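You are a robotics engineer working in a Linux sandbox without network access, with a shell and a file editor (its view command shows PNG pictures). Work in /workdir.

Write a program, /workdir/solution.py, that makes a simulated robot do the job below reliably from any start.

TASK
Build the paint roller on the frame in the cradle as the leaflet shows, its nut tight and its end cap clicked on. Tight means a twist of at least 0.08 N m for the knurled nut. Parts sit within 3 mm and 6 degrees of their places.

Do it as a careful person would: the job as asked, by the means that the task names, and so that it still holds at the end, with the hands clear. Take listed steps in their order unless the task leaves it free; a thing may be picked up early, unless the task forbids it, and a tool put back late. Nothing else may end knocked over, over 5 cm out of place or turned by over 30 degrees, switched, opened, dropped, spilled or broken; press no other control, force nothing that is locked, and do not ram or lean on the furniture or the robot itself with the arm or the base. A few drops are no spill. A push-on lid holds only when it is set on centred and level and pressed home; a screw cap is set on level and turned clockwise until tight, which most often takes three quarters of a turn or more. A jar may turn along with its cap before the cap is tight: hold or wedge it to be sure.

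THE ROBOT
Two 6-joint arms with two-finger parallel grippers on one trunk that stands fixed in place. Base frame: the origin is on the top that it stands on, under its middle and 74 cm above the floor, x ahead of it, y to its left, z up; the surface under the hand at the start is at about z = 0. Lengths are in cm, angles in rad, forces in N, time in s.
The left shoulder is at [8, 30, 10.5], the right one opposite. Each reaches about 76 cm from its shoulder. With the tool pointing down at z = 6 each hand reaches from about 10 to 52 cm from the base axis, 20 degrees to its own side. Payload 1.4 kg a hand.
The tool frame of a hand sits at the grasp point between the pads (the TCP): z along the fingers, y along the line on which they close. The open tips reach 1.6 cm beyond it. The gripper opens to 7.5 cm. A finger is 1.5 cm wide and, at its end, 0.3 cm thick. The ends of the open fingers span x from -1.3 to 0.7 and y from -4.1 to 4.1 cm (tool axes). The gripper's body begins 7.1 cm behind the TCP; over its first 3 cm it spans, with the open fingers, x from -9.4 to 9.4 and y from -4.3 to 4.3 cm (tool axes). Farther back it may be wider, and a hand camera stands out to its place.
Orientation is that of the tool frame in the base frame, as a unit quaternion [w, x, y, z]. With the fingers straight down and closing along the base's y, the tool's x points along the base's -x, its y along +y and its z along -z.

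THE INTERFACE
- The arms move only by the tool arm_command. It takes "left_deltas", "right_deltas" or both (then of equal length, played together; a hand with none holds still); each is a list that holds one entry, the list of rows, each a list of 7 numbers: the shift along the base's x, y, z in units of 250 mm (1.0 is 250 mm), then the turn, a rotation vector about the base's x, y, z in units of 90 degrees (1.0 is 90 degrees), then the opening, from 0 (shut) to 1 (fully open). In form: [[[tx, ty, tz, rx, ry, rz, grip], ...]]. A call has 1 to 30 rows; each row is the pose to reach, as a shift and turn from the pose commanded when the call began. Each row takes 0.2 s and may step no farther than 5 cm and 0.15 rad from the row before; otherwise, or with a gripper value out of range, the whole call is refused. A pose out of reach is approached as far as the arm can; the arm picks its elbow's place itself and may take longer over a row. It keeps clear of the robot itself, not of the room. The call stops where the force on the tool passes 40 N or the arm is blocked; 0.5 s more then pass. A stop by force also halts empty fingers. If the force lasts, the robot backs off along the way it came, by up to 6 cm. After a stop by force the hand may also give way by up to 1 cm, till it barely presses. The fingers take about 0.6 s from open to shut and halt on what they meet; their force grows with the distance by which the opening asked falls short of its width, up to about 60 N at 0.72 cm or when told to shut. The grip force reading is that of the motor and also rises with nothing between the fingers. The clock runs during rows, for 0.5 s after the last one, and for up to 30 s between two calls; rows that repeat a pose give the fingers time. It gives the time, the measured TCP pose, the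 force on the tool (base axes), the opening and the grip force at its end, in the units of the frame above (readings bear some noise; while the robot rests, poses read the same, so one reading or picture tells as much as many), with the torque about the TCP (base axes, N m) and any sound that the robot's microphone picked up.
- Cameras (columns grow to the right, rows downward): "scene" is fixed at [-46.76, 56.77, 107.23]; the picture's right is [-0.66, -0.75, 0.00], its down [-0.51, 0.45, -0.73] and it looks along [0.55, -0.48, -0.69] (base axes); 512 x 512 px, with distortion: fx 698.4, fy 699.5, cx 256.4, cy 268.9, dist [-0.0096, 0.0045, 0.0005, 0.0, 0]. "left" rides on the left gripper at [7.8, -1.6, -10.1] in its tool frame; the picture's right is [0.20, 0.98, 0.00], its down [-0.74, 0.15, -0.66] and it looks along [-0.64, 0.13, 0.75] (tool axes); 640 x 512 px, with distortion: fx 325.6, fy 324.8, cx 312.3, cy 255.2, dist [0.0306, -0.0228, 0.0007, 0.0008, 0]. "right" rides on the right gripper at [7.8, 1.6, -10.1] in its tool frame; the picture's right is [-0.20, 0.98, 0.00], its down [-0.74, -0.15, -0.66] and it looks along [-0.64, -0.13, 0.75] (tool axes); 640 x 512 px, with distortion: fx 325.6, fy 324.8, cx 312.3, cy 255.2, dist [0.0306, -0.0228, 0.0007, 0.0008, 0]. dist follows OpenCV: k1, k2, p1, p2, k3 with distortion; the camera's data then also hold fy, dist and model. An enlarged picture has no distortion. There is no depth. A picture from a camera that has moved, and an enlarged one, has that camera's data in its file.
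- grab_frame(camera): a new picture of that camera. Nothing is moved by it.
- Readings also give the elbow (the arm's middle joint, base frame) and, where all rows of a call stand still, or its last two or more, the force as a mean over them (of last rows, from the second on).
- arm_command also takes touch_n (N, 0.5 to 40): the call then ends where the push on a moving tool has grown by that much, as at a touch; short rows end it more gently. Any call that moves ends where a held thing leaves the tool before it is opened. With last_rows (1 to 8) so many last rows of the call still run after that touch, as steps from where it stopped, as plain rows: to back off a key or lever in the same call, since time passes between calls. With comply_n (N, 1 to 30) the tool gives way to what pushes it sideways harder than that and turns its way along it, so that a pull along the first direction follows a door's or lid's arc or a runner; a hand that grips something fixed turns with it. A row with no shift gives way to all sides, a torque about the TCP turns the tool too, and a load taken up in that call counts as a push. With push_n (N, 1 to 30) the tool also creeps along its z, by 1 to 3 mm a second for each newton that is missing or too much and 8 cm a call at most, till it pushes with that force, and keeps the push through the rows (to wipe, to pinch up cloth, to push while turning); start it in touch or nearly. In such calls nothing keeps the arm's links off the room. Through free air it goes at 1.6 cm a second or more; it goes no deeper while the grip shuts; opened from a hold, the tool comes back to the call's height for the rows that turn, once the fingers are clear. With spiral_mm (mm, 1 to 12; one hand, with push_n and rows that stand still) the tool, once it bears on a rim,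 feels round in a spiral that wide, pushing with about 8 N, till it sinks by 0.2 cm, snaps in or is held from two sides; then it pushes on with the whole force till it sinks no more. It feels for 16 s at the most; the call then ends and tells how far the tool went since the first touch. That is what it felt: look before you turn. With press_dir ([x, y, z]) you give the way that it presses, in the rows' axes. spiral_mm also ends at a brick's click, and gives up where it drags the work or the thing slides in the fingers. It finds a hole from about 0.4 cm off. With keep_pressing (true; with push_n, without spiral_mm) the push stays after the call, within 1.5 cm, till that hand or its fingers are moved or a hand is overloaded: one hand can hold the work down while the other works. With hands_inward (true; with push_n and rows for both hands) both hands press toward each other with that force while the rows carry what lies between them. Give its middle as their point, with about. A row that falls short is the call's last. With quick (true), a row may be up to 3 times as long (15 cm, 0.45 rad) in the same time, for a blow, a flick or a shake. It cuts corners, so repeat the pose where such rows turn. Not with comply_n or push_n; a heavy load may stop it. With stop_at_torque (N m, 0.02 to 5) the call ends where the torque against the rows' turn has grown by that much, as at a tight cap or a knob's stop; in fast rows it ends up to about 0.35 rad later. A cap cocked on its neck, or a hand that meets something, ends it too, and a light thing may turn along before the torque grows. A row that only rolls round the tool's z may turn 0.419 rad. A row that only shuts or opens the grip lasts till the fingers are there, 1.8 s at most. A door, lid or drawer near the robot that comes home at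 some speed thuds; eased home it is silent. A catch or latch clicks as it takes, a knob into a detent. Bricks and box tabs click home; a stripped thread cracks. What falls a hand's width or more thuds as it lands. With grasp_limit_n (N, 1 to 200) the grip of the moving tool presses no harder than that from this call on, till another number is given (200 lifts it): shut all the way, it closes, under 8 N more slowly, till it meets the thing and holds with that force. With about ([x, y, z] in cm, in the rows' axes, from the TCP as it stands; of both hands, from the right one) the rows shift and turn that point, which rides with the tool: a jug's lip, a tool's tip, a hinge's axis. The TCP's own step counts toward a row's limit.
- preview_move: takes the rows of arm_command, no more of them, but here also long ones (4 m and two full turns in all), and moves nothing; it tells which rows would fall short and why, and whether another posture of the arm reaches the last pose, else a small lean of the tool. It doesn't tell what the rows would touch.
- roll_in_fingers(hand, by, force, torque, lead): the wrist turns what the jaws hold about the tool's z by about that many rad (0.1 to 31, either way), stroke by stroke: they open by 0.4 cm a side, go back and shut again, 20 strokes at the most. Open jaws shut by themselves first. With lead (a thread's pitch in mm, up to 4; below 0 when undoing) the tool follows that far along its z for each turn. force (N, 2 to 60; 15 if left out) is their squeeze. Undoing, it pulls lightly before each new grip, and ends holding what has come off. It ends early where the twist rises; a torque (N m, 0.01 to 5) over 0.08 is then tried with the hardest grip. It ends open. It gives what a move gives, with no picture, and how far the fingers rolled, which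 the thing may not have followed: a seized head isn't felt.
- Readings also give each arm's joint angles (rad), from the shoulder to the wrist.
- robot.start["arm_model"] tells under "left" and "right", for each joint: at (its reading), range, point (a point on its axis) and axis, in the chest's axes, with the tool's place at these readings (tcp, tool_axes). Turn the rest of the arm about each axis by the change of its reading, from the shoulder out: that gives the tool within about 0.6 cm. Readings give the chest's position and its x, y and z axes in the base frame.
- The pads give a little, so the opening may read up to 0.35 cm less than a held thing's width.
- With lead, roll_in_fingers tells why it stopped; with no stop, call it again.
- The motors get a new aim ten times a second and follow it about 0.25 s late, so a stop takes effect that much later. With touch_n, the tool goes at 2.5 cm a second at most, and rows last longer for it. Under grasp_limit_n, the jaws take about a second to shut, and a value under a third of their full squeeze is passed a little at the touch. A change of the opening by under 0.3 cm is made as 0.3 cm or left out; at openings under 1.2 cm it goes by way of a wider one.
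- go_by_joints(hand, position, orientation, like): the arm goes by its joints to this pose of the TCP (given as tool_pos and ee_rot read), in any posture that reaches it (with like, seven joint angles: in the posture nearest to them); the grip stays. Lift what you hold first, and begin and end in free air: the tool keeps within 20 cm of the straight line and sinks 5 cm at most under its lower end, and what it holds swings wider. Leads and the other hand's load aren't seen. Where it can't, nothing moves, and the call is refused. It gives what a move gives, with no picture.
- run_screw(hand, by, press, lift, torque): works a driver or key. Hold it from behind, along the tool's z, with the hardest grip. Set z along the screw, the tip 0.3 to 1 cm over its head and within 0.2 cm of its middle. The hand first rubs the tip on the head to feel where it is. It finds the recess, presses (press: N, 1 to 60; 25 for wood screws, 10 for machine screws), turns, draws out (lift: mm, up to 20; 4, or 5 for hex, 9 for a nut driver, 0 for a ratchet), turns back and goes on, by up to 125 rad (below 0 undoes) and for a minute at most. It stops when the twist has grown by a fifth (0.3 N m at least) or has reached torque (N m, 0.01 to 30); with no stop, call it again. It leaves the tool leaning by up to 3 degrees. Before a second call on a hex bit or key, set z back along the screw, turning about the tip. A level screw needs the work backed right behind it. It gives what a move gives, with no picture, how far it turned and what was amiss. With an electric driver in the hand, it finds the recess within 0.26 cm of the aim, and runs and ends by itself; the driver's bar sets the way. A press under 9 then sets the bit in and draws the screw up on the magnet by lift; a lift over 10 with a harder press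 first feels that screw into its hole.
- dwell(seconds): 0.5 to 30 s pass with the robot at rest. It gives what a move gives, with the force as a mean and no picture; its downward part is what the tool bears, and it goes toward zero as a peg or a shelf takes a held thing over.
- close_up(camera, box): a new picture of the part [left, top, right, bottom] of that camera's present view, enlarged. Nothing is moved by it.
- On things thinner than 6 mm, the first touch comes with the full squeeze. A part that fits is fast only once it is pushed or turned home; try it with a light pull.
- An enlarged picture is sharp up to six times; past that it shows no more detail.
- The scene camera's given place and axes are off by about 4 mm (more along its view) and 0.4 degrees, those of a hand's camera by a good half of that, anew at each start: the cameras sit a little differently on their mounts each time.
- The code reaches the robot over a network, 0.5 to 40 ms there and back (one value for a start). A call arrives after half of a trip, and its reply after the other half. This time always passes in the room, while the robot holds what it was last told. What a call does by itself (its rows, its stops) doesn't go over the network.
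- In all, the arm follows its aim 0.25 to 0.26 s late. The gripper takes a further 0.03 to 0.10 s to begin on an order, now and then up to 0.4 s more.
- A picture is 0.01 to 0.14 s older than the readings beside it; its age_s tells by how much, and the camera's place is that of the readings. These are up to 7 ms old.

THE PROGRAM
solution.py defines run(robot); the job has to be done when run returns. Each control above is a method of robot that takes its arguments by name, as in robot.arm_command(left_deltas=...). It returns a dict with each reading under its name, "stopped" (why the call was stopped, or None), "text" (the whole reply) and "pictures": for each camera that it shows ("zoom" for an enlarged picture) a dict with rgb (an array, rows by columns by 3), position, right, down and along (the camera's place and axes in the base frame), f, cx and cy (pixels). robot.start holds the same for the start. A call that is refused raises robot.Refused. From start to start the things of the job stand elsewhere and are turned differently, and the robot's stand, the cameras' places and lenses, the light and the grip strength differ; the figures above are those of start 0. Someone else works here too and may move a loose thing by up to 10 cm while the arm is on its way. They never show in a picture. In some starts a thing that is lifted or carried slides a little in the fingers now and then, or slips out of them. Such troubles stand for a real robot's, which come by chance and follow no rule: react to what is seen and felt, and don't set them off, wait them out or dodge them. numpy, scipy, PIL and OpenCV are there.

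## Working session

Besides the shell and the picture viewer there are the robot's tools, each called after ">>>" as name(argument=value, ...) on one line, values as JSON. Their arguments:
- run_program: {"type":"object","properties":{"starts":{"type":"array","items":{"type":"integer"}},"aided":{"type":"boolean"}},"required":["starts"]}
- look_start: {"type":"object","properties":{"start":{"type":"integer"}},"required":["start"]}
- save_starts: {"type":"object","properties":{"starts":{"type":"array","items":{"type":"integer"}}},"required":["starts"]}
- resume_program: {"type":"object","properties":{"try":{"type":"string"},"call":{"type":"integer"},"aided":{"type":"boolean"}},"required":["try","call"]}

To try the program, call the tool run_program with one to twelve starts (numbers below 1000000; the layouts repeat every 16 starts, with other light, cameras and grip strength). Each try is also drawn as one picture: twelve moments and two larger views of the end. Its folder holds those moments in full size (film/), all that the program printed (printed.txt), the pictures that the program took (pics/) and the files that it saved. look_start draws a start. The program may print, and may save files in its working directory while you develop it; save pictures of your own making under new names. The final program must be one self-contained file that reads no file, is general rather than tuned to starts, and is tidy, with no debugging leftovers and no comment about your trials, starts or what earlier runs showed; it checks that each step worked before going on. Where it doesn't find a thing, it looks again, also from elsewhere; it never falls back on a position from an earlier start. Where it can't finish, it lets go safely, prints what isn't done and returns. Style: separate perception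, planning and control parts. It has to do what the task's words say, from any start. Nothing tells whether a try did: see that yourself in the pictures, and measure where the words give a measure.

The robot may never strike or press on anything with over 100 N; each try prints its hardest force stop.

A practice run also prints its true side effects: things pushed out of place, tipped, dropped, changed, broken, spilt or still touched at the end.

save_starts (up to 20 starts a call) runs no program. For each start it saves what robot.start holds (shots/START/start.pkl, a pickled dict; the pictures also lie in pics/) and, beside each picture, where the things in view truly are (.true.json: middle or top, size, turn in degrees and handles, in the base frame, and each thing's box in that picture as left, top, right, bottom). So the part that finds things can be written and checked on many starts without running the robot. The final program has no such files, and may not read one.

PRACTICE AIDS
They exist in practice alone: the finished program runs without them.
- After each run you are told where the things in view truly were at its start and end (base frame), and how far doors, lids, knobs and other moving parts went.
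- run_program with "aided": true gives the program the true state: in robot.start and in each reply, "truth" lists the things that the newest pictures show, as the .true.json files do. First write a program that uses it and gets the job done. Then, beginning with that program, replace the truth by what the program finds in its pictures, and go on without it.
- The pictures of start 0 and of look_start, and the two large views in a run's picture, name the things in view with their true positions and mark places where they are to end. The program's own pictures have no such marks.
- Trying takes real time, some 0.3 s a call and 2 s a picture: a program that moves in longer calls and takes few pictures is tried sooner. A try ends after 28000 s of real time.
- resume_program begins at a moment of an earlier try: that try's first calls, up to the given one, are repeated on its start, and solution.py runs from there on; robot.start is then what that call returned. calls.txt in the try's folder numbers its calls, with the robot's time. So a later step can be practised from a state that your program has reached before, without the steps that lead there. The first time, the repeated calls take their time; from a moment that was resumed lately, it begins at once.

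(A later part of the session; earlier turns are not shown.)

```bash
cd /workdir; cat dev/t2.py; echo ------; cat dev/r.py; echo ------; cat dev/collect.py
```

```text
import pickle,base64
np.set_printoptions(precision=2,suppress=True,linewidth=170)
NAMES={'spindle collar':COLLAR,'flanged roller hub':FLANGED_HUB,'roller cage':CAGE,'plain roller hub':PLAIN_HUB,'knurled nut':NUT,'roller sleeve':SLEEVE,'roller end cap':CAP}
KINDS={k.name:k for k in NAMES.values()}
OUT=open('out.txt','w'); N=[0]; PIC=[0]
def say(*a): print(N[0],*[('%.2f'%x if isinstance(x,float) else x) for x in a],file=OUT,flush=True)
_call=Link.call
CALLS=open('calls.pkl','wb'); PICS=open('views.pkl','wb')
def call(self,name,**k):
    r=_call(self,name,**k); N[0]+=1
    pickle.dump((name,k,{a:b for a,b in r.items() if a!='pictures'}),CALLS); CALLS.flush()
    if 'sound' in r or 'icrophone' in r['text']: say('  SOUND',r.get('sound'),r['text'][-200:])
    if 'truth' in r: self.truth=r['truth']
    return r
Link.call=call
def keep(v,arm,tag,**k):
    pickle.dump(dict(n=N[0],tag=tag,side=arm.side,rgb=v.rgb.astype(np.uint8),camera=v.camera,focal=v.focal,centre=v.centre,dist=v.distortion,mount=arm.mount,opening=arm.opening,**k),PICS); PICS.flush()
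def green(v):
    r,g,b=v.smooth.transpose(2,0,1)
    return cv2.GaussianBlur(((g>1.3*r+3)&(g>1.15*b)).astype(np.float32),(0,0),2)*0.15
def up(z): return pose([0,0,z])
class J:
    def __init__(s,robot):
        s.link=Link(robot); s.arms=[Arm(s.link,h) for h in('left','right')]
        truth=s.link.truth=robot.start['truth']
        fr=[t for t in truth if t['name']=='roller frame'][0]; s.W=pose([fr['centre'][0]-11.2,fr['centre'][1],0])
        s.parts=[(NAMES[t['name']],np.array([*t['centre'][:2],0.])) for t in truth if t['name'] in NAMES]
        s.stack=[]; s.held=None; s.S=s.W
        for arm,sg in zip(s.arms,(1,-1)):
            v=arm.lens; v.camera=np.eye(4)
            P,sup=fit(v,hand_shape(arm.opening),inverse(arm.mount),spread_about(arm.mount,.25,.15*DEG)); arm.mount=inverse(P)
            for p,tilt,dy in (([20,sg*16,23],30,0),([34,sg*12,19],18,.6),([22,sg*7,22],22,-.3),([22,sg*26,21],30,.7)):
                s.go(arm,pose(p,tool_axes(arm.chain.bearing(p)-sg*dy,tilt*DEG)),settle=False); s.sight(arm)
            arm.park=arm.tool
    def save(s,name):
        d=dict(W=s.W,S=s.S,parts=[(k.name,p) for k,p in s.parts],stack=[(k.name,z) for k,z in s.stack],held=s.held and (s.held[0].name,s.held[1]),n=N[0],
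          start={k:v for k,v in s.link.robot.start.items() if k!='truth'},
          arms=[dict(mount=a.mount,grip=a.grip,wound=a.wound,park=a.park,err={k:v for k,v in vars(a.errors).items() if k!='chain'}) for a in s.arms])
        if hasattr(s,'start0'): d['start']=s.start0
        pickle.dump(d,open(f'state_{name}.pkl','wb')); say('SAVED',name)
    @staticmethod
    def load(robot,path):
        d=pickle.load(open(path,'rb')); s=J.__new__(J); s.link=Link(robot); now=s.link.reading; s.link.reading=dict(d['start']); s.start0=d['start']
        s.arms=[Arm(s.link,h) for h in('left','right')]; s.link.reading.update(now); N[0]=d['n']
        s.W=d['W']; s.S=d['S']; s.parts=[(KINDS[k],p) for k,p in d['parts']]; s.stack=[(KINDS[k],z) for k,z in d['stack']]; s.held=d['held'] and (KINDS[d['held'][0]],d['held'][1])
        for a,e in zip(s.arms,d['arms']):
            vars(a.errors).update(e.pop('err')); vars(a).update(e)
        return s
    def cloud(s,skip=None):
        W=s.W
        pts=[carry(W,np.vstack([np.linspace(a,b,max(2,int(np.linalg.norm(np.subtract(a,b))/.7))) for a,b in CRADLE.lines])),
          carry(W,cylinder_points(.3,3,16.4)),carry(W@pose([10.8,0,9.5],turn_onto(EZ,EX)),cylinder_points(1.3,0,12)),
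          cylinder_points(6,0,12,1.5),cylinder_points(3.5,12,40,1.5)]
        pts+=[cylinder_points(k.radius,0,k.height)+p for i,(k,p) in enumerate(s.parts) if i!=skip]
        pts+=[carry(W,cylinder_points(k.radius,z,z+k.height)) for k,z in s.stack]
        return np.vstack(pts)
    def go(s,arm,T,settle=True):
        load=Hull(carry(s.held[1],s.held[0].hull.corners)) if s.held else None
        q=arm.angles_for(T); path=Space(arm,s.cloud(),arm.opening,load).route(q); st=arm.follow(path)
        if settle: arm.settle(T,.15,2)
        m=untwist(inverse(T)@arm.tool); say('go',arm.side,len(path),st,'margin',arm.chain.margin(q)/DEG,m[:3],m[3:]/DEG)
    def covers(s,arm): return [(FRAME,s.W)]+[(k.shape,s.W@up(z)) for k,z in s.stack]+([(s.held[0].shape,arm.tool@s.held[1])] if s.held else [])
    def sight(s,arm):
        v=arm.look(); T0=arm.tool
        P,sup=fit(v,CRADLE,s.W,carry_twists(inverse(s.W)@T0,arm.errors.spread(arm.angles)),s.covers(arm),[(HANDLE,green(v))])
        T=s.W@inverse(P)@T0; d=untwist(inverse(T0)@T); say('sight',arm.side,sup,d[:3],d[3:]/DEG); keep(v,arm,'cradle',P=P)
        if sup>.5: arm.errors.learn(arm.angles,inverse(arm.read)@T)
    def see(s,arm,k,P,spread,covers=()):
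        v=arm.look(carry(P,[0,0,k.height/2]),max(k.height,2*k.radius)*1.25+2)
        Q,sup=fit(v,k.shape,P,spread,covers); d=untwist(inverse(P)@Q); keep(v,arm,k.name,P=Q)
        say('see',k.name,sup,d[:3],d[3:]/DEG); return Q,sup
    def pick(s,k,tilt):
        i=[i for i,(kk,p) in enumerate(s.parts) if kk is k][0]; p=s.parts[i][1]; arm=s.arms[int(p[1]<1)]
        for a in s.arms:
            if a is not arm and np.linalg.norm(a.tool[:3,3]-a.park[:3,3])>2: s.go(a,a.park,False)
        opening=min(7.5,k.width+2.4); arm.set_opening(opening)
        for attempt in range(3):
            sp=Space(arm,s.cloud(i),opening); best=None
            for d in np.arange(-90,91,15)*DEG:
                T=grasp_pose(k,p,arm.chain.bearing(p)+d,tilt)
                if min(arm.chain.margin(arm.angles_for(up(z)@T)) for z in(0,8))<5*DEG: continue
                c=min(sp.clearance(up(z)@T,False) for z in(0,2,4,6,8,10))
                if best is None or min(c,2.5)-.5*abs(d)>best[0]: best=(min(c,2.5)-.5*abs(d),arm.chain.bearing(p)+d,c,d/DEG)
            say('grasp',k.name,*best[2:]); hd=best[1]; hover=k.height-k.fingertips+2
            s.go(arm,up(hover)@grasp_pose(k,p,hd,tilt)); s.sight(arm)
            P,sup=s.see(arm,k,pose(p),spread_about(np.eye(4),(.3,.3,.3),(.3*DEG,.3*DEG,0)))
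            if sup>.55: break
            robot=s.link; robot.call('grab_frame',camera='scene')
            p=min((np.array([*t['centre'][:2],0.]) for t in robot.truth if NAMES.get(t['name']) is k),key=lambda x:np.linalg.norm(x-p)); s.parts[i]=(k,p)
        for z in (.6,0):
            T=up(z)@grasp_pose(k,P[:3,3],hd,tilt); arm.lower_to(T)
            P,sup=s.see(arm,k,pose(P[:3,3]),spread_about(np.eye(4),(.1,.1,.1),(.3*DEG,.3*DEG,0)))
            m=untwist(inverse(grasp_pose(k,P[:3,3],hd,tilt))@arm.tool); say('  at',m[:3],m[3:]/DEG,arm.force)
        G=inverse(arm.tool)@P
        arm.set_opening(0,grasp_limit_n=15 if k is SLEEVE else 35); say('shut',arm.opening,s.link.reading[arm.side+'_grasp_force'])
        ax=G[:3,2]*[1,0,1]; G=pose(G[:3,3]*[1,0,1],turn_onto(G[:3,2],unit(ax))@G[:3,:3])
        G[:3,:3]=np.c_[np.cross(EY,G[:3,2]),EY,G[:3,2]]
        s.held=(k,G); del s.parts[i]
        arm.move(up(4)@arm.tool); s.inhand(arm,.15,2)
        return arm
    def inhand(s,arm,sh,an):
        k,G=s.held; mid=up(min(k.height/2+k.fingertips/2,k.fingertips+1.5))
        P,sup=s.see(arm,k,arm.tool@G,spread_about(mid,(sh,.04,sh),(.5*DEG,an*DEG,0)))
        if sup>.4: s.held=(k,inverse(arm.tool)@P)
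        say('  inhand',s.held[1][:3,3],s.held[1][:3,2],arm.opening)
    def over(s,arm,z):
        G=s.held[1]; p=carry(s.S,[0,0,z])
        return pose(p,turn_onto(EZ,s.S[:3,2])@turn(arm.chain.bearing(p)*EZ))@inverse(G)
    def rel(s,arm):
        P=inverse(s.over(arm,0)@s.held[1])@arm.tool@s.held[1]; m=untwist(P); say('  rel',m[:3],m[3:]/DEG,'F',arm.force); return m
    def spindle(s,arm,sd=1.):
        v=arm.look(carry(s.S,[0,0,15.3]),6)
        spr=sd*np.c_[spread_about(up(6),(.1,.03,.02),(.8*DEG,.3*DEG,0))]
        P,sup=fit(v,SPINDLE,s.W if sd==1 else s.S,spr,s.covers(arm)); keep(v,arm,'spindle',P=P)
        say('spindle',sup,carry(inverse(s.W)@P,[0,0,16.4]),turn_vector(P[:3,:3])/DEG)
        if sup>.5: s.S=P
    def align(s,arm):
        k=s.held[0]; T=s.over(arm,SPINDLE_TIP+min(k.radius+.6,2.8)); q=arm.angles_for(T)
        s.go(arm,arm.tool_at(arm.chain.limited(q,3*DEG)),False); s.sight(arm); s.spindle(arm); s.inhand(arm,.1,1)
        for i in range(3):
            arm.lower_to(s.over(arm,SPINDLE_TIP+.5)); s.sight(arm); m=s.rel(arm)
            if np.hypot(*m[:2])<.25: break
        s.spindle(arm,.4); s.rel(arm)
    def thread(s,arm):
        k=s.held[0]; seat=SHOULDER+sum(kk.height for kk,z in s.stack)
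        for attempt in range(3):
            s.align(arm)
            arm.lower_to(s.over(arm,SPINDLE_TIP+.5),1.1); s.sight(arm); s.inhand(arm,.1,1); m=s.rel(arm)
            if m[2]<SPINDLE_TIP-.35: break
            arm.move(up(2)@arm.tool)
        sp=Space(arm,carry(s.W,[[0,0,z] for z in np.arange(4.4,16.5,.5)]),7.5); z=seat+.15; sp.solids=sp.solids[8:]
        while sp.clearance(s.over(arm,z))<.9: z+=.25
        say('down to',z,'seat',seat)
        for zz in np.linspace(SPINDLE_TIP-.6,z,4)[1:]: say(arm.move(s.over(arm,zz),.5,touch_n=10)); s.rel(arm)
        s.inhand(arm,.1,1)
        arm.set_opening(k.width+2); s.held=None
        T=arm.tool; arm.move(up(19.5-T[2,3])@T); s.sight(arm)
        P,sup=s.see(arm,k,s.W@up(seat),spread_about(np.eye(4),(.05,.05,.3),(1*DEG,1*DEG,0)),s.covers(arm)+[(SPINDLE,s.S)])
        s.stack.append((k,seat)); say('truth',[(t['centre'],t['tilt']) for t in s.link.truth if NAMES.get(t['name']) is k or 'frame' in t['name']])
------
def tn(j): return [(t['centre'],t['yaw'],t['tilt']) for t in j.link.truth if 'nut' in t['name'] or 'frame' in t['name'] or ('collar' in t['name'] and t['centre'][2]>10)]
def arc(arm,T,p,a0,a1,dz=0,step=.1):
    path=[arm.angles]
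    for sh in eased(abs(a1-a0)/step):
        path.append(arm.angles_for(up(dz*sh)@pose(p)@pose((0,0,0),turn((a0+(a1-a0)*sh)*EZ))@pose(-p)@T,path[-1]))
    say('   margin',min(arm.chain.margin(q) for q in path)/DEG)
    return [arm.chain.limited(q) for q in path[1:]]
def tt(j,*names): return [(t['name'][-6:],t['centre'],t['tilt']) for t in j.link.truth if any(n in t['name'] for n in names)]
def run(robot):
    j=J.load(robot,'/workdir/runs/011_start7/state_nut.pkl'); arm=j.arms[1]; o=j.arms[0]
    for dx,dy in ((.3,0),(-.3,0),(0,.3),(0,-.3)):
        T=j.over(arm,SPINDLE_TIP+.5); h=arm.chain.bearing(j.S[:3,3]); off=pose(turn(h*EZ)@[dx,dy,0])
        arm.lower_to(off@T); j.sight(arm)
        arm.lower_to(off@T,.7); j.sight(arm); j.rel(arm); say(tn(j))
        r=j.link.call('arm_command',right_deltas=[[[0,0,0,0,0,0,0]]*3],push_n=6,spiral_mm=5,press_dir=[0,0,-1])
        j.sight(arm); j.inhand(arm,.1,2); j.rel(arm); say(tn(j),r['t'],[l for l in r['text'].split('\n') if not l.startswith(('left','right_','chest','t:'))])
        arm.move(up(1.2)@arm.tool); arm.move(j.over(arm,SPINDLE_TIP+2)); j.sight(arm); j.spindle(arm); say(tn(j))
------
import pickle
def run(robot):
    link=Link(robot); arms=[Arm(link,h) for h in('left','right')]; log=[]
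    def snap(cam,box=None):
        r=link.call('grab_frame',camera=cam) if box is None else link.call('close_up',camera=cam,box=[int(x) for x in box])
        log.append(dict(cam=cam,box=box,pic=r['pictures']['zoom' if box is not None else cam],reading={k:v for k,v in link.reading.items() if k not in('pictures','arm_model')}))
    sc=View(robot.start['pictures']['scene']); box=sc.box_around(carry(inverse(sc.camera),[28,0,3]),72)
    snap('scene',box)
    for arm,sg in zip(arms,(1,-1)):
        arm.follow(Space(arm,np.array([[0,0,0.]]),7.5).route(arm.angles_for(pose([22,sg*26,21],tool_axes(arm.chain.bearing([22,sg*26])-sg*.7,30*DEG))))); snap(arm.side)
    snap('scene',box)
    for arm,sg in zip(arms,(1,-1)):
        for p,tilt,dy in (([16,sg*14,21],28,0),([22,sg*7,22],22,-.3),([34,sg*12,20],19,.6),([36,sg*22,20],19,0.1),([22,sg*26,21],30,.7)):
            q=arm.angles_for(pose(p,tool_axes(arm.chain.bearing(p)-sg*dy,tilt*DEG)))
            arm.follow(Space(arm,np.array([[0,0,0.]]),7.5).route(q))
            if 'out of reach' in link.reading['text'] or arm.chain.margin(q)<2*DEG: print(p,arm.chain.margin(q)/DEG,[l for l in link.reading['text'].split('\n') if 'reach' in l])
            if p[1]!=sg*26: snap(arm.side)
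    pickle.dump((dict(robot.start),log),open('log.pkl','wb'))
```

```bash
cd /workdir; cat dev/m2.py dev/m4.py dev/dv.py dev/show.py; ls runs; ls runs/011_start7 runs/020_start16; cat runs/011_start7/out.txt | head -150
```

```text
import sys; sys.path.insert(0,'/workdir/dev')
from dv import *
L=load('p0','p1','p2','p3','p4','p5'); globals().update(L)
NAMES={'spindle collar':COLLAR,'flanged roller hub':FLANGED_HUB,'roller cage':CAGE,'plain roller hub':PLAIN_HUB,'knurled nut':NUT,'roller sleeve':SLEEVE,'roller end cap':CAP}
def green(v):
    r,g,b=v.smooth.transpose(2,0,1)
    return cv2.GaussianBlur(((g>1.3*r+3)&(g>1.15*b)).astype(np.float32),(0,0),2)*0.15
out={}
for f in sorted(glob.glob('/workdir/runs/020_*/log.pkl')):
    st,log=pickle.load(open(f,'rb')); s=int(f.split('start')[1][:2])
    link=Link(type('R',(),dict(start=st))); arms={h:Arm(link,h) for h in('left','right')}
    tr={(t['name'],tuple(t['centre'])) for r in [st]+[e['reading'] for e in log] for t in r['truth']}
    W=pose([[c for n,c in tr if 'frame' in n][0][0]-11.2,1,0]); views=[]; sups=[]
    for h,arm in arms.items():
        v=View(st['pictures'][h]); v.camera=np.eye(4)
        P,sup=fit(v,hand_shape(arm.opening),inverse(arm.mount),spread_about(arm.mount,.25,.15*DEG)); arm.mount=inverse(P); sups.append(sup)
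    for e in log:
        link.reading.update(e['reading']); v=View(e['pic']); arm=arms.get(e['cam'])
        if arm: arm.own(v)
        P,sup=fit(v,CRADLE,W,carry_twists(inverse(W)@v.camera,v.doubt),[(FRAME,W)],[(HANDLE,green(v))]); sups.append(sup)
        c0=v.camera; v.camera=W@inverse(P)@v.camera
        if arm and sup>.5: arm.errors.learn(arm.angles,inverse(arm.read)@v.camera@inverse(arm.mount))
        views.append(dict(rgb=v.rgb.astype(np.uint8),camera=v.camera,camera0=c0,doubt=v.doubt,focal=v.focal,centre=v.centre,dist=v.distortion,mount=arm.mount if arm else None,opening=7.5,sup=sup))
    print(s,np.round(sups,2)); out[s]=(W,[(NAMES[n].name,c) for n,c in tr if n in NAMES],views)
pickle.dump(out,open('/tmp/survey.pkl','wb'))
import sys; sys.path.insert(0,'/workdir/dev')
from dv import *
L=load('p0','p1','p2','p3','p4','p5'); globals().update(L)
K={k.name:k for k in L.values() if type(k).__name__=='Kind'}
ALL=[COLLAR,FLANGED_HUB,CAGE,PLAIN_HUB,COLLAR,NUT,SLEEVE,CAP]
D=pickle.load(open('/tmp/survey.pkl','rb'))
def rep(b,parts):
    o=[]
    for p in b.loose:
        d=min(np.linalg.norm(p.foot[:2]-c[:2]) for n,c in parts if n==p.kind.name)
        o.append('%s %.1f/%.1f'%(p.kind.name[:3],d,p.merit)+('!!(%.0f,%.0f)'%tuple(p.foot[:2]) if d>1.2 else ''))
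    return ' '.join(o)
for s,(W,parts,views) in D.items():
    vs=[mkview(L,e) for e in views]; b=Bench(); b.cradle=b.spindle=W; t=time.time()
    miss=b.find_parts(vs,ALL); print(s,'%.1fs'%(time.time()-t),rep(b,parts),[k.name for k in miss])
    if len(sys.argv)>1:
      for i,v in enumerate(vs):
        b.loose=[]; b.find_parts([v],ALL); r=rep(b,parts)
        if '!!' in r or i==0: print('   ',i,r)
import pickle,glob,json,time,os
import numpy as np, cv2
from PIL import Image
np.set_printoptions(precision=3,suppress=True,linewidth=170)
def load(*names):
    g={}
    src=''.join(open(f).read() for n in names for f in sorted(glob.glob(f'/workdir/dev/{n}*.py')))
    exec(compile(src,'lib','exec'),g); return g
def overlay(view,items,scale=2,crop=None,label=''):
    im=cv2.resize(view.rgb.clip(0,255).astype(np.uint8),None,fx=scale,fy=scale,interpolation=cv2.INTER_CUBIC)
    for px,col in items:
        for u,v in px: cv2.circle(im,(int(round(((u+.5)*scale-.5)*8)),int(round(((v+.5)*scale-.5)*8))),8,col,-1,cv2.LINE_AA,3)
    if crop is not None: im=np.ascontiguousarray(im[int(crop[1]*scale):int(crop[3]*scale),int(crop[0]*scale):int(crop[2]*scale)])
    cv2.putText(im,label,(3,14),0,0.5,(255,0,255),1)
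    return im
def sheet(ims,out,cols):
    w=max(i.shape[1] for i in ims); h=max(i.shape[0] for i in ims)
    m=np.zeros((h*((len(ims)+cols-1)//cols),w*cols,3),np.uint8)
    for k,i in enumerate(ims): m[k//cols*h:k//cols*h+i.shape[0],k%cols*w:k%cols*w+i.shape[1]]=i
    Image.fromarray(m).save(out)
def all_edges(L,shape,eye,step):
    h=shape.hides; shape.hides=lambda e,p,m: np.zeros(len(p),bool)
    P,T=shape.edges(eye,step); del shape.hides
    return P,T
def bundle(L,build,D,free,items,iters=5,reach=(3,2.5,2,2,2),sig=0.1,verbose=True):
    """items: dict(view,P,spread,covers,[arg]); refines dims D[free] and poses."""
    D=dict(D); D0=dict(D)
    for it in range(iters):
        cache={}
        def shapes(arg):
            if arg not in cache:
                a=() if arg is None else (arg,)
                cache[arg]=(build(D,*a),[build({**D,k:D[k]+1e-4},*a) for k in free])
            return cache[arg]
        H=np.eye(len(free))/sig**2; b=np.array([(D0[k]-D[k])/sig**2 for k in free]); back=[]; rms=[]
        for e in items:
            S,Sk=shapes(e.get('arg'))
            v,P=e['view'],e['P']; eye=L['inverse'](P)[:3,3]
            o=L['Outline'](v,S,P,e.get('covers',()),spacing=4)
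            step=4*max(np.linalg.norm(eye),8)/v.focal[0]
            A,_=all_edges(L,S,eye,step)
            from scipy.spatial import cKDTree
            idx=cKDTree(A).query(o.points)[1]
            r=reach[min(it,len(reach)-1)]*e.get('rs',1)
            miss,J,w=o.equations(P,r)
            K=np.zeros((len(miss),len(free)))
            for j,s in enumerate(Sk):
                B,_=all_edges(L,s,eye,step)
                if len(B)==len(A): K[:,j]=(J[:,:3]*(B-A)[idx]).sum(1)/1e-4
            w=w/(1+(miss/(r/3))**2)**2/e.get('rs',1)**2
            J=J@e['spread']; g=np.linalg.pinv(e['spread'])@L['untwist'](L['inverse'](e['guess'])@P) if 'guess' in e else np.zeros(J.shape[1])
            N=np.linalg.inv(J.T@(J*w[:,None])+np.eye(J.shape[1])); C=K.T@(J*w[:,None]); bj=J.T@(w*miss)-g
            H+=K.T@(K*w[:,None])-C@N@C.T; b+=K.T@(w*miss)-C@N@bj
            back.append((N,C,bj)); rms.append(np.sqrt((w*miss**2).sum()/w.sum()))
        x=np.linalg.solve(H,b)
        for k,d in zip(free,x): D[k]+=d
        for e,(N,C,bj) in zip(items,back): e['P']=e['P']@L['twist'](e['spread']@N@(bj-C.T@x))
        if verbose: print(it,'rms',np.mean(rms).round(3),'step',np.abs(x).max().round(3))
    sd=np.sqrt(np.diag(np.linalg.inv(H)))
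    print(', '.join('%s=%.3f(%d)'%(k,D[k],1000*s) for k,s in zip(free,sd)))
    return D
def stream(path):
    f=open(path,'rb'); out=[]
    while True:
        try: out.append(pickle.load(f))
        except EOFError: return out
def mkview(L,e):
    v=L['View'](dict(rgb=e['rgb'],right=e['camera'][:3,0],down=e['camera'][:3,1],along=e['camera'][:3,2],position=e['camera'][:3,3],f=e['focal'][0],fy=e['focal'][1],cx=e['centre'][0],cy=e['centre'][1],dist=e['dist']))
    if e.get('mount') is not None: v.covers=[(L['hand_shape'](e['opening']),L['inverse'](e['mount']))]
    return v
# show.py RUN cols n1 n2 ... : overlays of kept views
import sys; sys.path.insert(0,'/workdir/dev')
from dv import *
L=load('p0','p1','p2','p3'); globals().update(L)
K={k.name:k.shape for k in L.values() if type(k).__name__=='Kind'}; K['cradle']=CRADLE
K['spindle']=SPINDLE
run=glob.glob(f'/workdir/runs/{sys.argv[1]}*')[0]; ims=[]
vs=stream(run+'/views.pkl')
for n in sys.argv[3:]:
    es=[e for e in vs if e['n']==int(n)]
    if not es: print('no',n); continue
    v=mkview(L,es[0]); items=[]
    for e,c in zip(es,[(0,255,255),(255,0,255),(255,255,0),(255,0,0)]*3):
        if e.get('P') is None or e['tag'] not in K: continue
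        P=inverse(e['camera'])@e['P']; items.append((Outline(v,K[e['tag']],P,spacing=9).drawn(P)[0],c))
    im=overlay(v,items,1)
    if es[0]['side']!='scene': im=np.ascontiguousarray(im[::-1,::-1])
    cv2.putText(im,str(n),(3,14),0,0.5,(255,0,255),1); ims.append(im)
sheet(ims,'/tmp/a.png',int(sys.argv[2]))
002_start1
002_start2
003_start0
004_start1
004_start14
004_start7
005_start7
006_start7
007_start1
008_start7
009_start7
010_start7
011_start7
012_start7
013_start7
014_start7
015_start7
016_start7
017_start7
018_start7
019_start7
020_start16
020_start17
020_start18
020_start19
020_start20
020_start21
020_start22
020_start23
runs/011_start7:
calls.pkl
calls.txt
film
film.png
out.txt
pics
printed.txt
solution.py
state_0.pkl
state_1.pkl
state_2.pkl
state_3.pkl
state_4.pkl
state_nut.pkl
views.pkl

runs/020_start16:
calls.txt
film
film.png
log.pkl
pics
printed.txt
solution.py
1 go left 16 None margin 12.78 [0.12 0.04 0.06] [-0.07 -0.01  0.72]
2 sight left 0.77 [-0.22 -0.35 -0.27] [-0.5  -0.63 -0.33]
3 go left 9 None margin 10.81 [-0.12  0.1  -0.08] [ 0.16 -0.39 -1.45]
4 sight left 0.76 [-0.07 -0.06  0.14] [-0.26  0.06  0.05]
5 go left 8 None margin 11.31 [-0.07 -0.15  0.02] [ 0.61 -0.35  1.45]
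6 sight left 0.73 [-0.01  0.07  0.09] [ 0.07  0.38 -0.01]
7 go left 13 None margin 3.98 [ 0.19 -0.07 -0.04] [-0.28 -0.43 -1.83]
8 sight left 0.82 [-0.06  0.03 -0.09] [-0.39 -0.24 -0.01]
9 go right 16 None margin 12.74 [0.13 0.01 0.01] [-0.13  0.36  0.1 ]
10 sight right 0.88 [ 0.04 -0.22  0.05] [ 0.06  1.42 -2.98]
11 go right 9 None margin 12.72 [-0.04 -0.14  0.06] [ 0.39 -0.59  0.7 ]
12 sight right 0.90 [-0.04 -0.13 -0.07] [ 0.14 -0.16  0.14]
13 go right 8 None margin 12.78 [ 0.14 -0.03  0.14] [-0.38  0.02 -1.68]
14 sight right 0.85 [-0.   -0.1   0.21] [-0.    0.44 -0.15]
15 go right 13 None margin 4.40 [-0.08 -0.32 -0.22] [ 1.47 -0.4   1.01]
16 sight right 0.90 [-0.14 -0.05 -0.16] [ 0.21 -0.81 -0.15]
17 grasp collar 2.63 30.00
20 go right 14 None margin 43.70 [-0.22 -0.15 -0.08] [ 0.61 -0.26 -0.09]
21 sight right 0.94 [ 0.05 -0.32 -0.06] [-0.06 -0.1   0.33]
22 see collar 0.84 [0.1  0.02 0.11] [-0.28  0.07  0.  ]
24 see collar 0.87 [-0.07  0.02 -0.05] [-0.3   0.18 -0.  ]
24   at [-0.04  0.16 -0.48] [-0.3  0.1  0.4] [-0.6  0.3  1.2]
26 see collar 0.87 [ 0.02 -0.03 -0.01] [-0.29  0.24  0.  ]
26   at [ 0.02 -0.06 -0.01] [-0.07  0.25 -0.15] [0.5 0.  1.5]
27 shut 1.68 32.30
29 see collar 0.92 [0.02 0.03 0.1 ] [-0.03  0.25  0.  ]
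29   inhand [0.21 0.03 1.76] [-0.28  0.   -0.96] 1.68
30 go right 18 None margin 11.19 [-0.01  0.35  0.11] [-0.44  0.06 -0.45]
31 sight right 0.83 [0.22 0.04 0.02] [-0.24  0.28  0.05]
32 spindle 0.97 [-0.02  0.06 16.41] [-0.2   0.31  0.  ]
33 see collar 0.91 [-0.  0.  0.] [-0.03  0.06 -0.  ]
33   inhand [0.21 0.03 1.75] [-0.28  0.   -0.96] 1.68
35 sight right 0.83 [ 0.04 -0.05  0.05] [0.01 0.07 0.01]
35   rel [-0.26 -0.14 16.78] [-0.01  0.93 -0.22] F [1.5 2.2 2.3]
37 sight right 0.81 [ 0.02 -0.01 -0.  ] [-0.03  0.03 -0.07]
37   rel [ 0.03  0.03 16.97] [-0.05 -0.22 -0.19] F [2.3 2.9 1.7]
38 spindle 0.98 [ 0.02  0.04 16.41] [-0.12  0.31 -0.  ]
38   rel [ 0.03  0.08 16.97] [-0.09 -0.15 -0.13] F [2.3 2.9 1.7]
40 sight right 0.84 [0.01 0.05 0.01] [ 0.05  0.04 -0.1 ]
41 see collar 0.90 [ 0. -0. -0.] [ 0.   -0.01  0.  ]
41   inhand [0.21 0.03 1.76] [-0.28  0.   -0.96] 1.68
41   rel [-0.05 -0.01 15.76] [-0.15  0.14  0.05] F [1.7 2.1 1.2]
41 down to 9.15 seat 4.00
42 None
42   rel [-0.07 -0.07 13.52] [ 0.03 -0.09 -0.28] F [0.8 3.3 1.1]
43 None
43   rel [ 0.13  0.18 11.56] [ 0.1  -0.32  0.14] F [0.5 1.1 0.8]
44 None
44   rel [-0.12 -0.17  9.02] [ 0.03  0.14 -0.19] F [0.7 1.6 1.5]
45 see collar 0.83 [-0.  0.  0.] [ 0.01 -0.   -0.  ]
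45   inhand [0.21 0.03 1.76] [-0.28  0.   -0.96] 1.68
48 sight right 0.79 [-0.13  0.01 -0.04] [ 0.04 -0.14  0.11]
49 see collar 0.95 [0.09 0.16 0.29] [ 0.95 -0.01 -0.  ]
49 truth [([25.1, 1.0, 4.4], 1), ([40.1, 10.5, 0.5], 0), ([36.2, 0.9, 9.3], 1)]
49 SAVED 0
50 go right 19 None margin 5.41 [ 0.14 -0.16 -0.06] [0.63 0.68 0.21]
51 grasp flanged hub 2.14 0.00
52 go left 20 None margin 43.32 [ 0.13  0.05 -0.01] [-0.15  0.25 -0.13]
53 sight left 0.65 [-0.12  0.01  0.04] [ 0.26  0.23 -0.33]
54 see flanged hub 0.87 [0.02 0.07 0.18] [0.62 0.42 0.  ]
56 see flanged hub 0.84 [ 0.04 -0.36 -0.04] [ 0.26  0.33 -0.  ]
56   at [-0.21  0.02 -0.64] [ 0.28 -0.33 -0.09] [0.7 0.4 1.7]
58 see flanged hub 0.85 [-0.02 -0.01  0.01] [ 0.16  0.25 -0.  ]
58   at [0.   0.07 0.02] [ 0.05 -0.29  0.1 ] [0.6 0.4 1. ]
59 shut 3.58 31.50
61 see flanged hub 0.85 [0.03 0.   0.09] [-0.57 -0.06  0.  ]
61   inhand [0.37 0.   2.17] [-0.28  0.01 -0.96] 3.58
62 go left 13 None margin 5.66 [-0.06 -0.02  0.06] [ 0.26  0.05 -0.33]
63 sight left 0.71 [-0.   -0.01  0.03] [0.05 0.14 0.34]
64 spindle 0.90 [ 0.05 -0.25 16.39] [ 1.43 -0.25 -0.  ]
65 see flanged hub 0.85 [ 0. -0.  0.] [-0.02 -0.04  0.  ]
65   inhand [ 0.37 -0.    2.17] [-0.28  0.01 -0.96] 3.58
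67 sight left 0.74 [0.05 0.12 0.06] [ 0.13  0.09 -0.3 ]
67   rel [-0.23  0.06 16.8 ] [ 0.04  0.83 -0.86] F [ 1.4 -1.6  2. ]
68 spindle 0.97 [ 0.04 -0.26 16.39] [ 1.45 -0.25 -0.  ]
68   rel [-0.23  0.08 16.8 ] [ 0.03  0.81 -0.83] F [ 1.4 -1.6  2. ]
70 sight left 0.74 [ 0.03  0.01 -0.07] [ 0.03 -0.11  0.04]
71 see flanged hub 0.87 [-0. -0.  0.] [ 0.03 -0.07 -0.  ]
71   inhand [ 0.37 -0.    2.17] [-0.28  0.01 -0.96] 3.58
71   rel [-0.17 -0.   16.3 ] [-0.01 -0.83 -0.57] F [ 0.8 -1.3  8.2]
73 go left 1 None margin 3.84 [-0.22  0.13  0.11] [-0.08 -0.13 -0.39]
74 sight left 0.74 [-0.05 -0.08 -0.02] [ 0.06 -0.04  0.1 ]
75 spindle 0.63 [-0.03 -0.26 16.39] [ 1.37 -0.05 -0.  ]
76 see flanged hub 0.85 [ 0.  0. -0.] [ 0.   -0.01 -0.  ]
76   inhand [ 0.37 -0.    2.17] [-0.28  0.01 -0.96] 3.58
78 sight left 0.74 [0.02 0.08 0.09] [-0.04  0.19 -0.08]
78   rel [-0.48  0.05 16.77] [-0.    1.4  -0.53] F [ 1.5 -2.2  1.7]
80 sight left 0.74 [ 0.02 -0.01 -0.01] [-0.1   0.01 -0.05]
80   rel [ 0.01 -0.04 16.91] [ 0.03 -0.2  -0.46] F [ 1.9 -2.5  1.4]
81 spindle 0.93 [ 0.04 -0.25 16.4 ] [ 1.33 -0.02 -0.  ]
81   rel [-0.02 -0.1  16.91] [ 0.08 -0.18 -0.55] F [ 1.9 -2.5  1.4]
83 sight left 0.77 [-0.01 -0.   -0.07] [ 0.05 -0.08  0.12]
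84 see flanged hub 0.86 [-0.  0.  0.] [ 0.03 -0.04 -0.  ]
84   inhand [ 0.37 -0.    2.17] [-0.28  0.01 -0.96] 3.58
84   rel [-0.13 -0.08 16.29] [-0.09 -0.52 -0.44] F [ 0.3 -0.4  9.4]
86 go left 1 None margin 3.91 [-0.12  0.02  0.  ] [-0.34 -0.28 -0.2 ]
87 sight left 0.73 [-0.05 -0.03  0.  ] [ 0.13  0.01 -0.04]
88 spindle 0.60 [-0.06 -0.27 16.39] [ 1.42 -0.07 -0.  ]
89 see flanged hub 0.86 [ 0.  0. -0.] [ 0.01 -0.02  0.  ]
89   inhand [ 0.37 -0.    2.17] [-0.28  0.01 -0.96] 3.58
91 sight left 0.74 [0.04 0.01 0.05] [-0.01  0.17  0.06]
91   rel [-0.46  0.06 16.69] [-0.01  1.4  -0.74] F [ 2.7 -2.4  2.1]
93 sight left 0.75 [0.02 0.02 0.03] [ 0.01 -0.04 -0.15]
93   rel [-0.   -0.02 16.88] [-0.05 -0.2  -0.34] F [ 2.5 -2.6  1. ]
94 spindle 0.95 [ 0.04 -0.25 16.4 ] [ 1.31 -0.01 -0.  ]
94   rel [-0.04 -0.13 16.88] [ 0.06 -0.14 -0.46] F [ 2.5 -2.6  1. ]
96 sight left 0.77 [ 0.01 -0.   -0.02] [-0.07 -0.04  0.16]
97 see flanged hub 0.86 [-0.  0.  0.] [ 0.02  0.01 -0.  ]
97   inhand [ 0.37 -0.    2.17] [-0.28  0.01 -0.96] 3.58
97   rel [ 0.05  0.01 15.75] [ 0.11 -0.06 -0.45] F [ 1.4 -2.1  2.2]
97 down to 8.80 seat 4.90
98 None
98   rel [-0.09  0.02 13.54] [-0.07  0.23 -0.32] F [ 1.1 -2.6  1.7]
99 None
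99   rel [-0.07  0.13 11.25] [ 0.11  0.07 -0.03] F [ 0.7 -0.6  1.5]
100 None
100   rel [ 0.09 -0.24  8.77] [-0.09 -0.21 -0.31] F [ 1.4 -1.6  0.7]
101 see flanged hub 0.82 [-0.  0. -0.] [0.01 0.02 0.  ]
101   inhand [ 0.37 -0.    2.17] [-0.28  0.01 -0.96] 3.58
104 sight left 0.72 [ 0.01  0.04 -0.03] [-0.18 -0.17 -0.11]
105 see flanged hub 0.88 [ 0.13 -0.26 -0.  ] [ 1.02 -0.25 -0.  ]
105 truth [([24.9, 0.9, 5.8], 1), ([36.1, 0.9, 9.3], 1)]
105 SAVED 1
106 go left 18 None margin 4.31 [ 0.29  0.19 -0.23] [-0.29  1.01 -0.34]
107 grasp cage 3.35 0.00
109 go right 12 None margin 39.27 [-0.01  0.01 -0.01] [ 0.27 -0.4  -0.06]
110 sight right 0.93 [ 0.26 -0.1   0.01] [ 0.53  0.13 -0.13]
111 see cage 0.80 [-0.03 -0.    0.12] [ 0.26 -0.19 -0.  ]
113 see cage 0.64 [-0.03  0.13  0.04] [ 0.01 -0.22 -0.  ]
113   at [ 0.01  0.04 -0.52] [-0.35  0.39  0.07] [ 0.8 -0.2  1.5]
115 see cage 0.65 [ 0.03 -0.03 -0.01] [ 0.03 -0.22 -0.  ]
115   at [-0.07 -0.03 -0.06] [ 0.26  0.2  -0.04] [ 0.4 -0.5  1.6]
116 shut 3.48 33.60
118 see cage 0.67 [0.04 0.01 0.17] [ 0.1   0.01 -0.  ]
118   inhand [1.04 0.01 3.25] [-0.32 -0.   -0.95] 3.46
119 go right 12 None margin 9.34 [ 0.02 -0.01  0.06] [0.22 0.02 0.2 ]
120 sight right 0.83 [ 0.01 -0.07 -0.01] [0.07 0.19 0.18]
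121 spindle 0.94 [ 0.09 -0.16 16.39] [ 0.72 -0.26 -0.  ]
122 see cage 0.69 [-0.  0.  0.] [ 0.   -0.01 -0.  ]
122   inhand [1.04 0.01 3.24] [-0.32 -0.   -0.95] 3.46
124 sight right 0.86 [0.01 0.02 0.04] [-0.28  0.06 -0.06]
124   rel [-0.19  0.19 16.7 ] [0.58 0.78 0.54] F [1.5 2.2 1.7]
126 sight right 0.85 [ 0.01  0.05 -0.  ] [-0.03  0.06 -0.06]
126   rel [-0.12 -0.04 16.95] [ 0.15 -0.06 -0.02] F [2.3 3.7 1.8]
127 spindle 0.74 [-0.03 -0.11 16.39] [ 0.46 -0.34 -0.  ]
127   rel [-0.1  -0.16 16.95] [ 0.35 -0.24 -0.13] F [2.3 3.7 1.8]
129 sight right 0.84 [ 0.01 -0.03  0.01] [-0.04 -0.03  0.03]
130 see cage 0.68 [ 0. -0.  0.] [-0.02 -0.04 -0.  ]
130   inhand [1.04 0.01 3.24] [-0.32 -0.   -0.95] 3.46
130   rel [ 0.08 -0.03 15.81] [-0.04  0.19 -0.01] F [2.  1.9 1.7]
```

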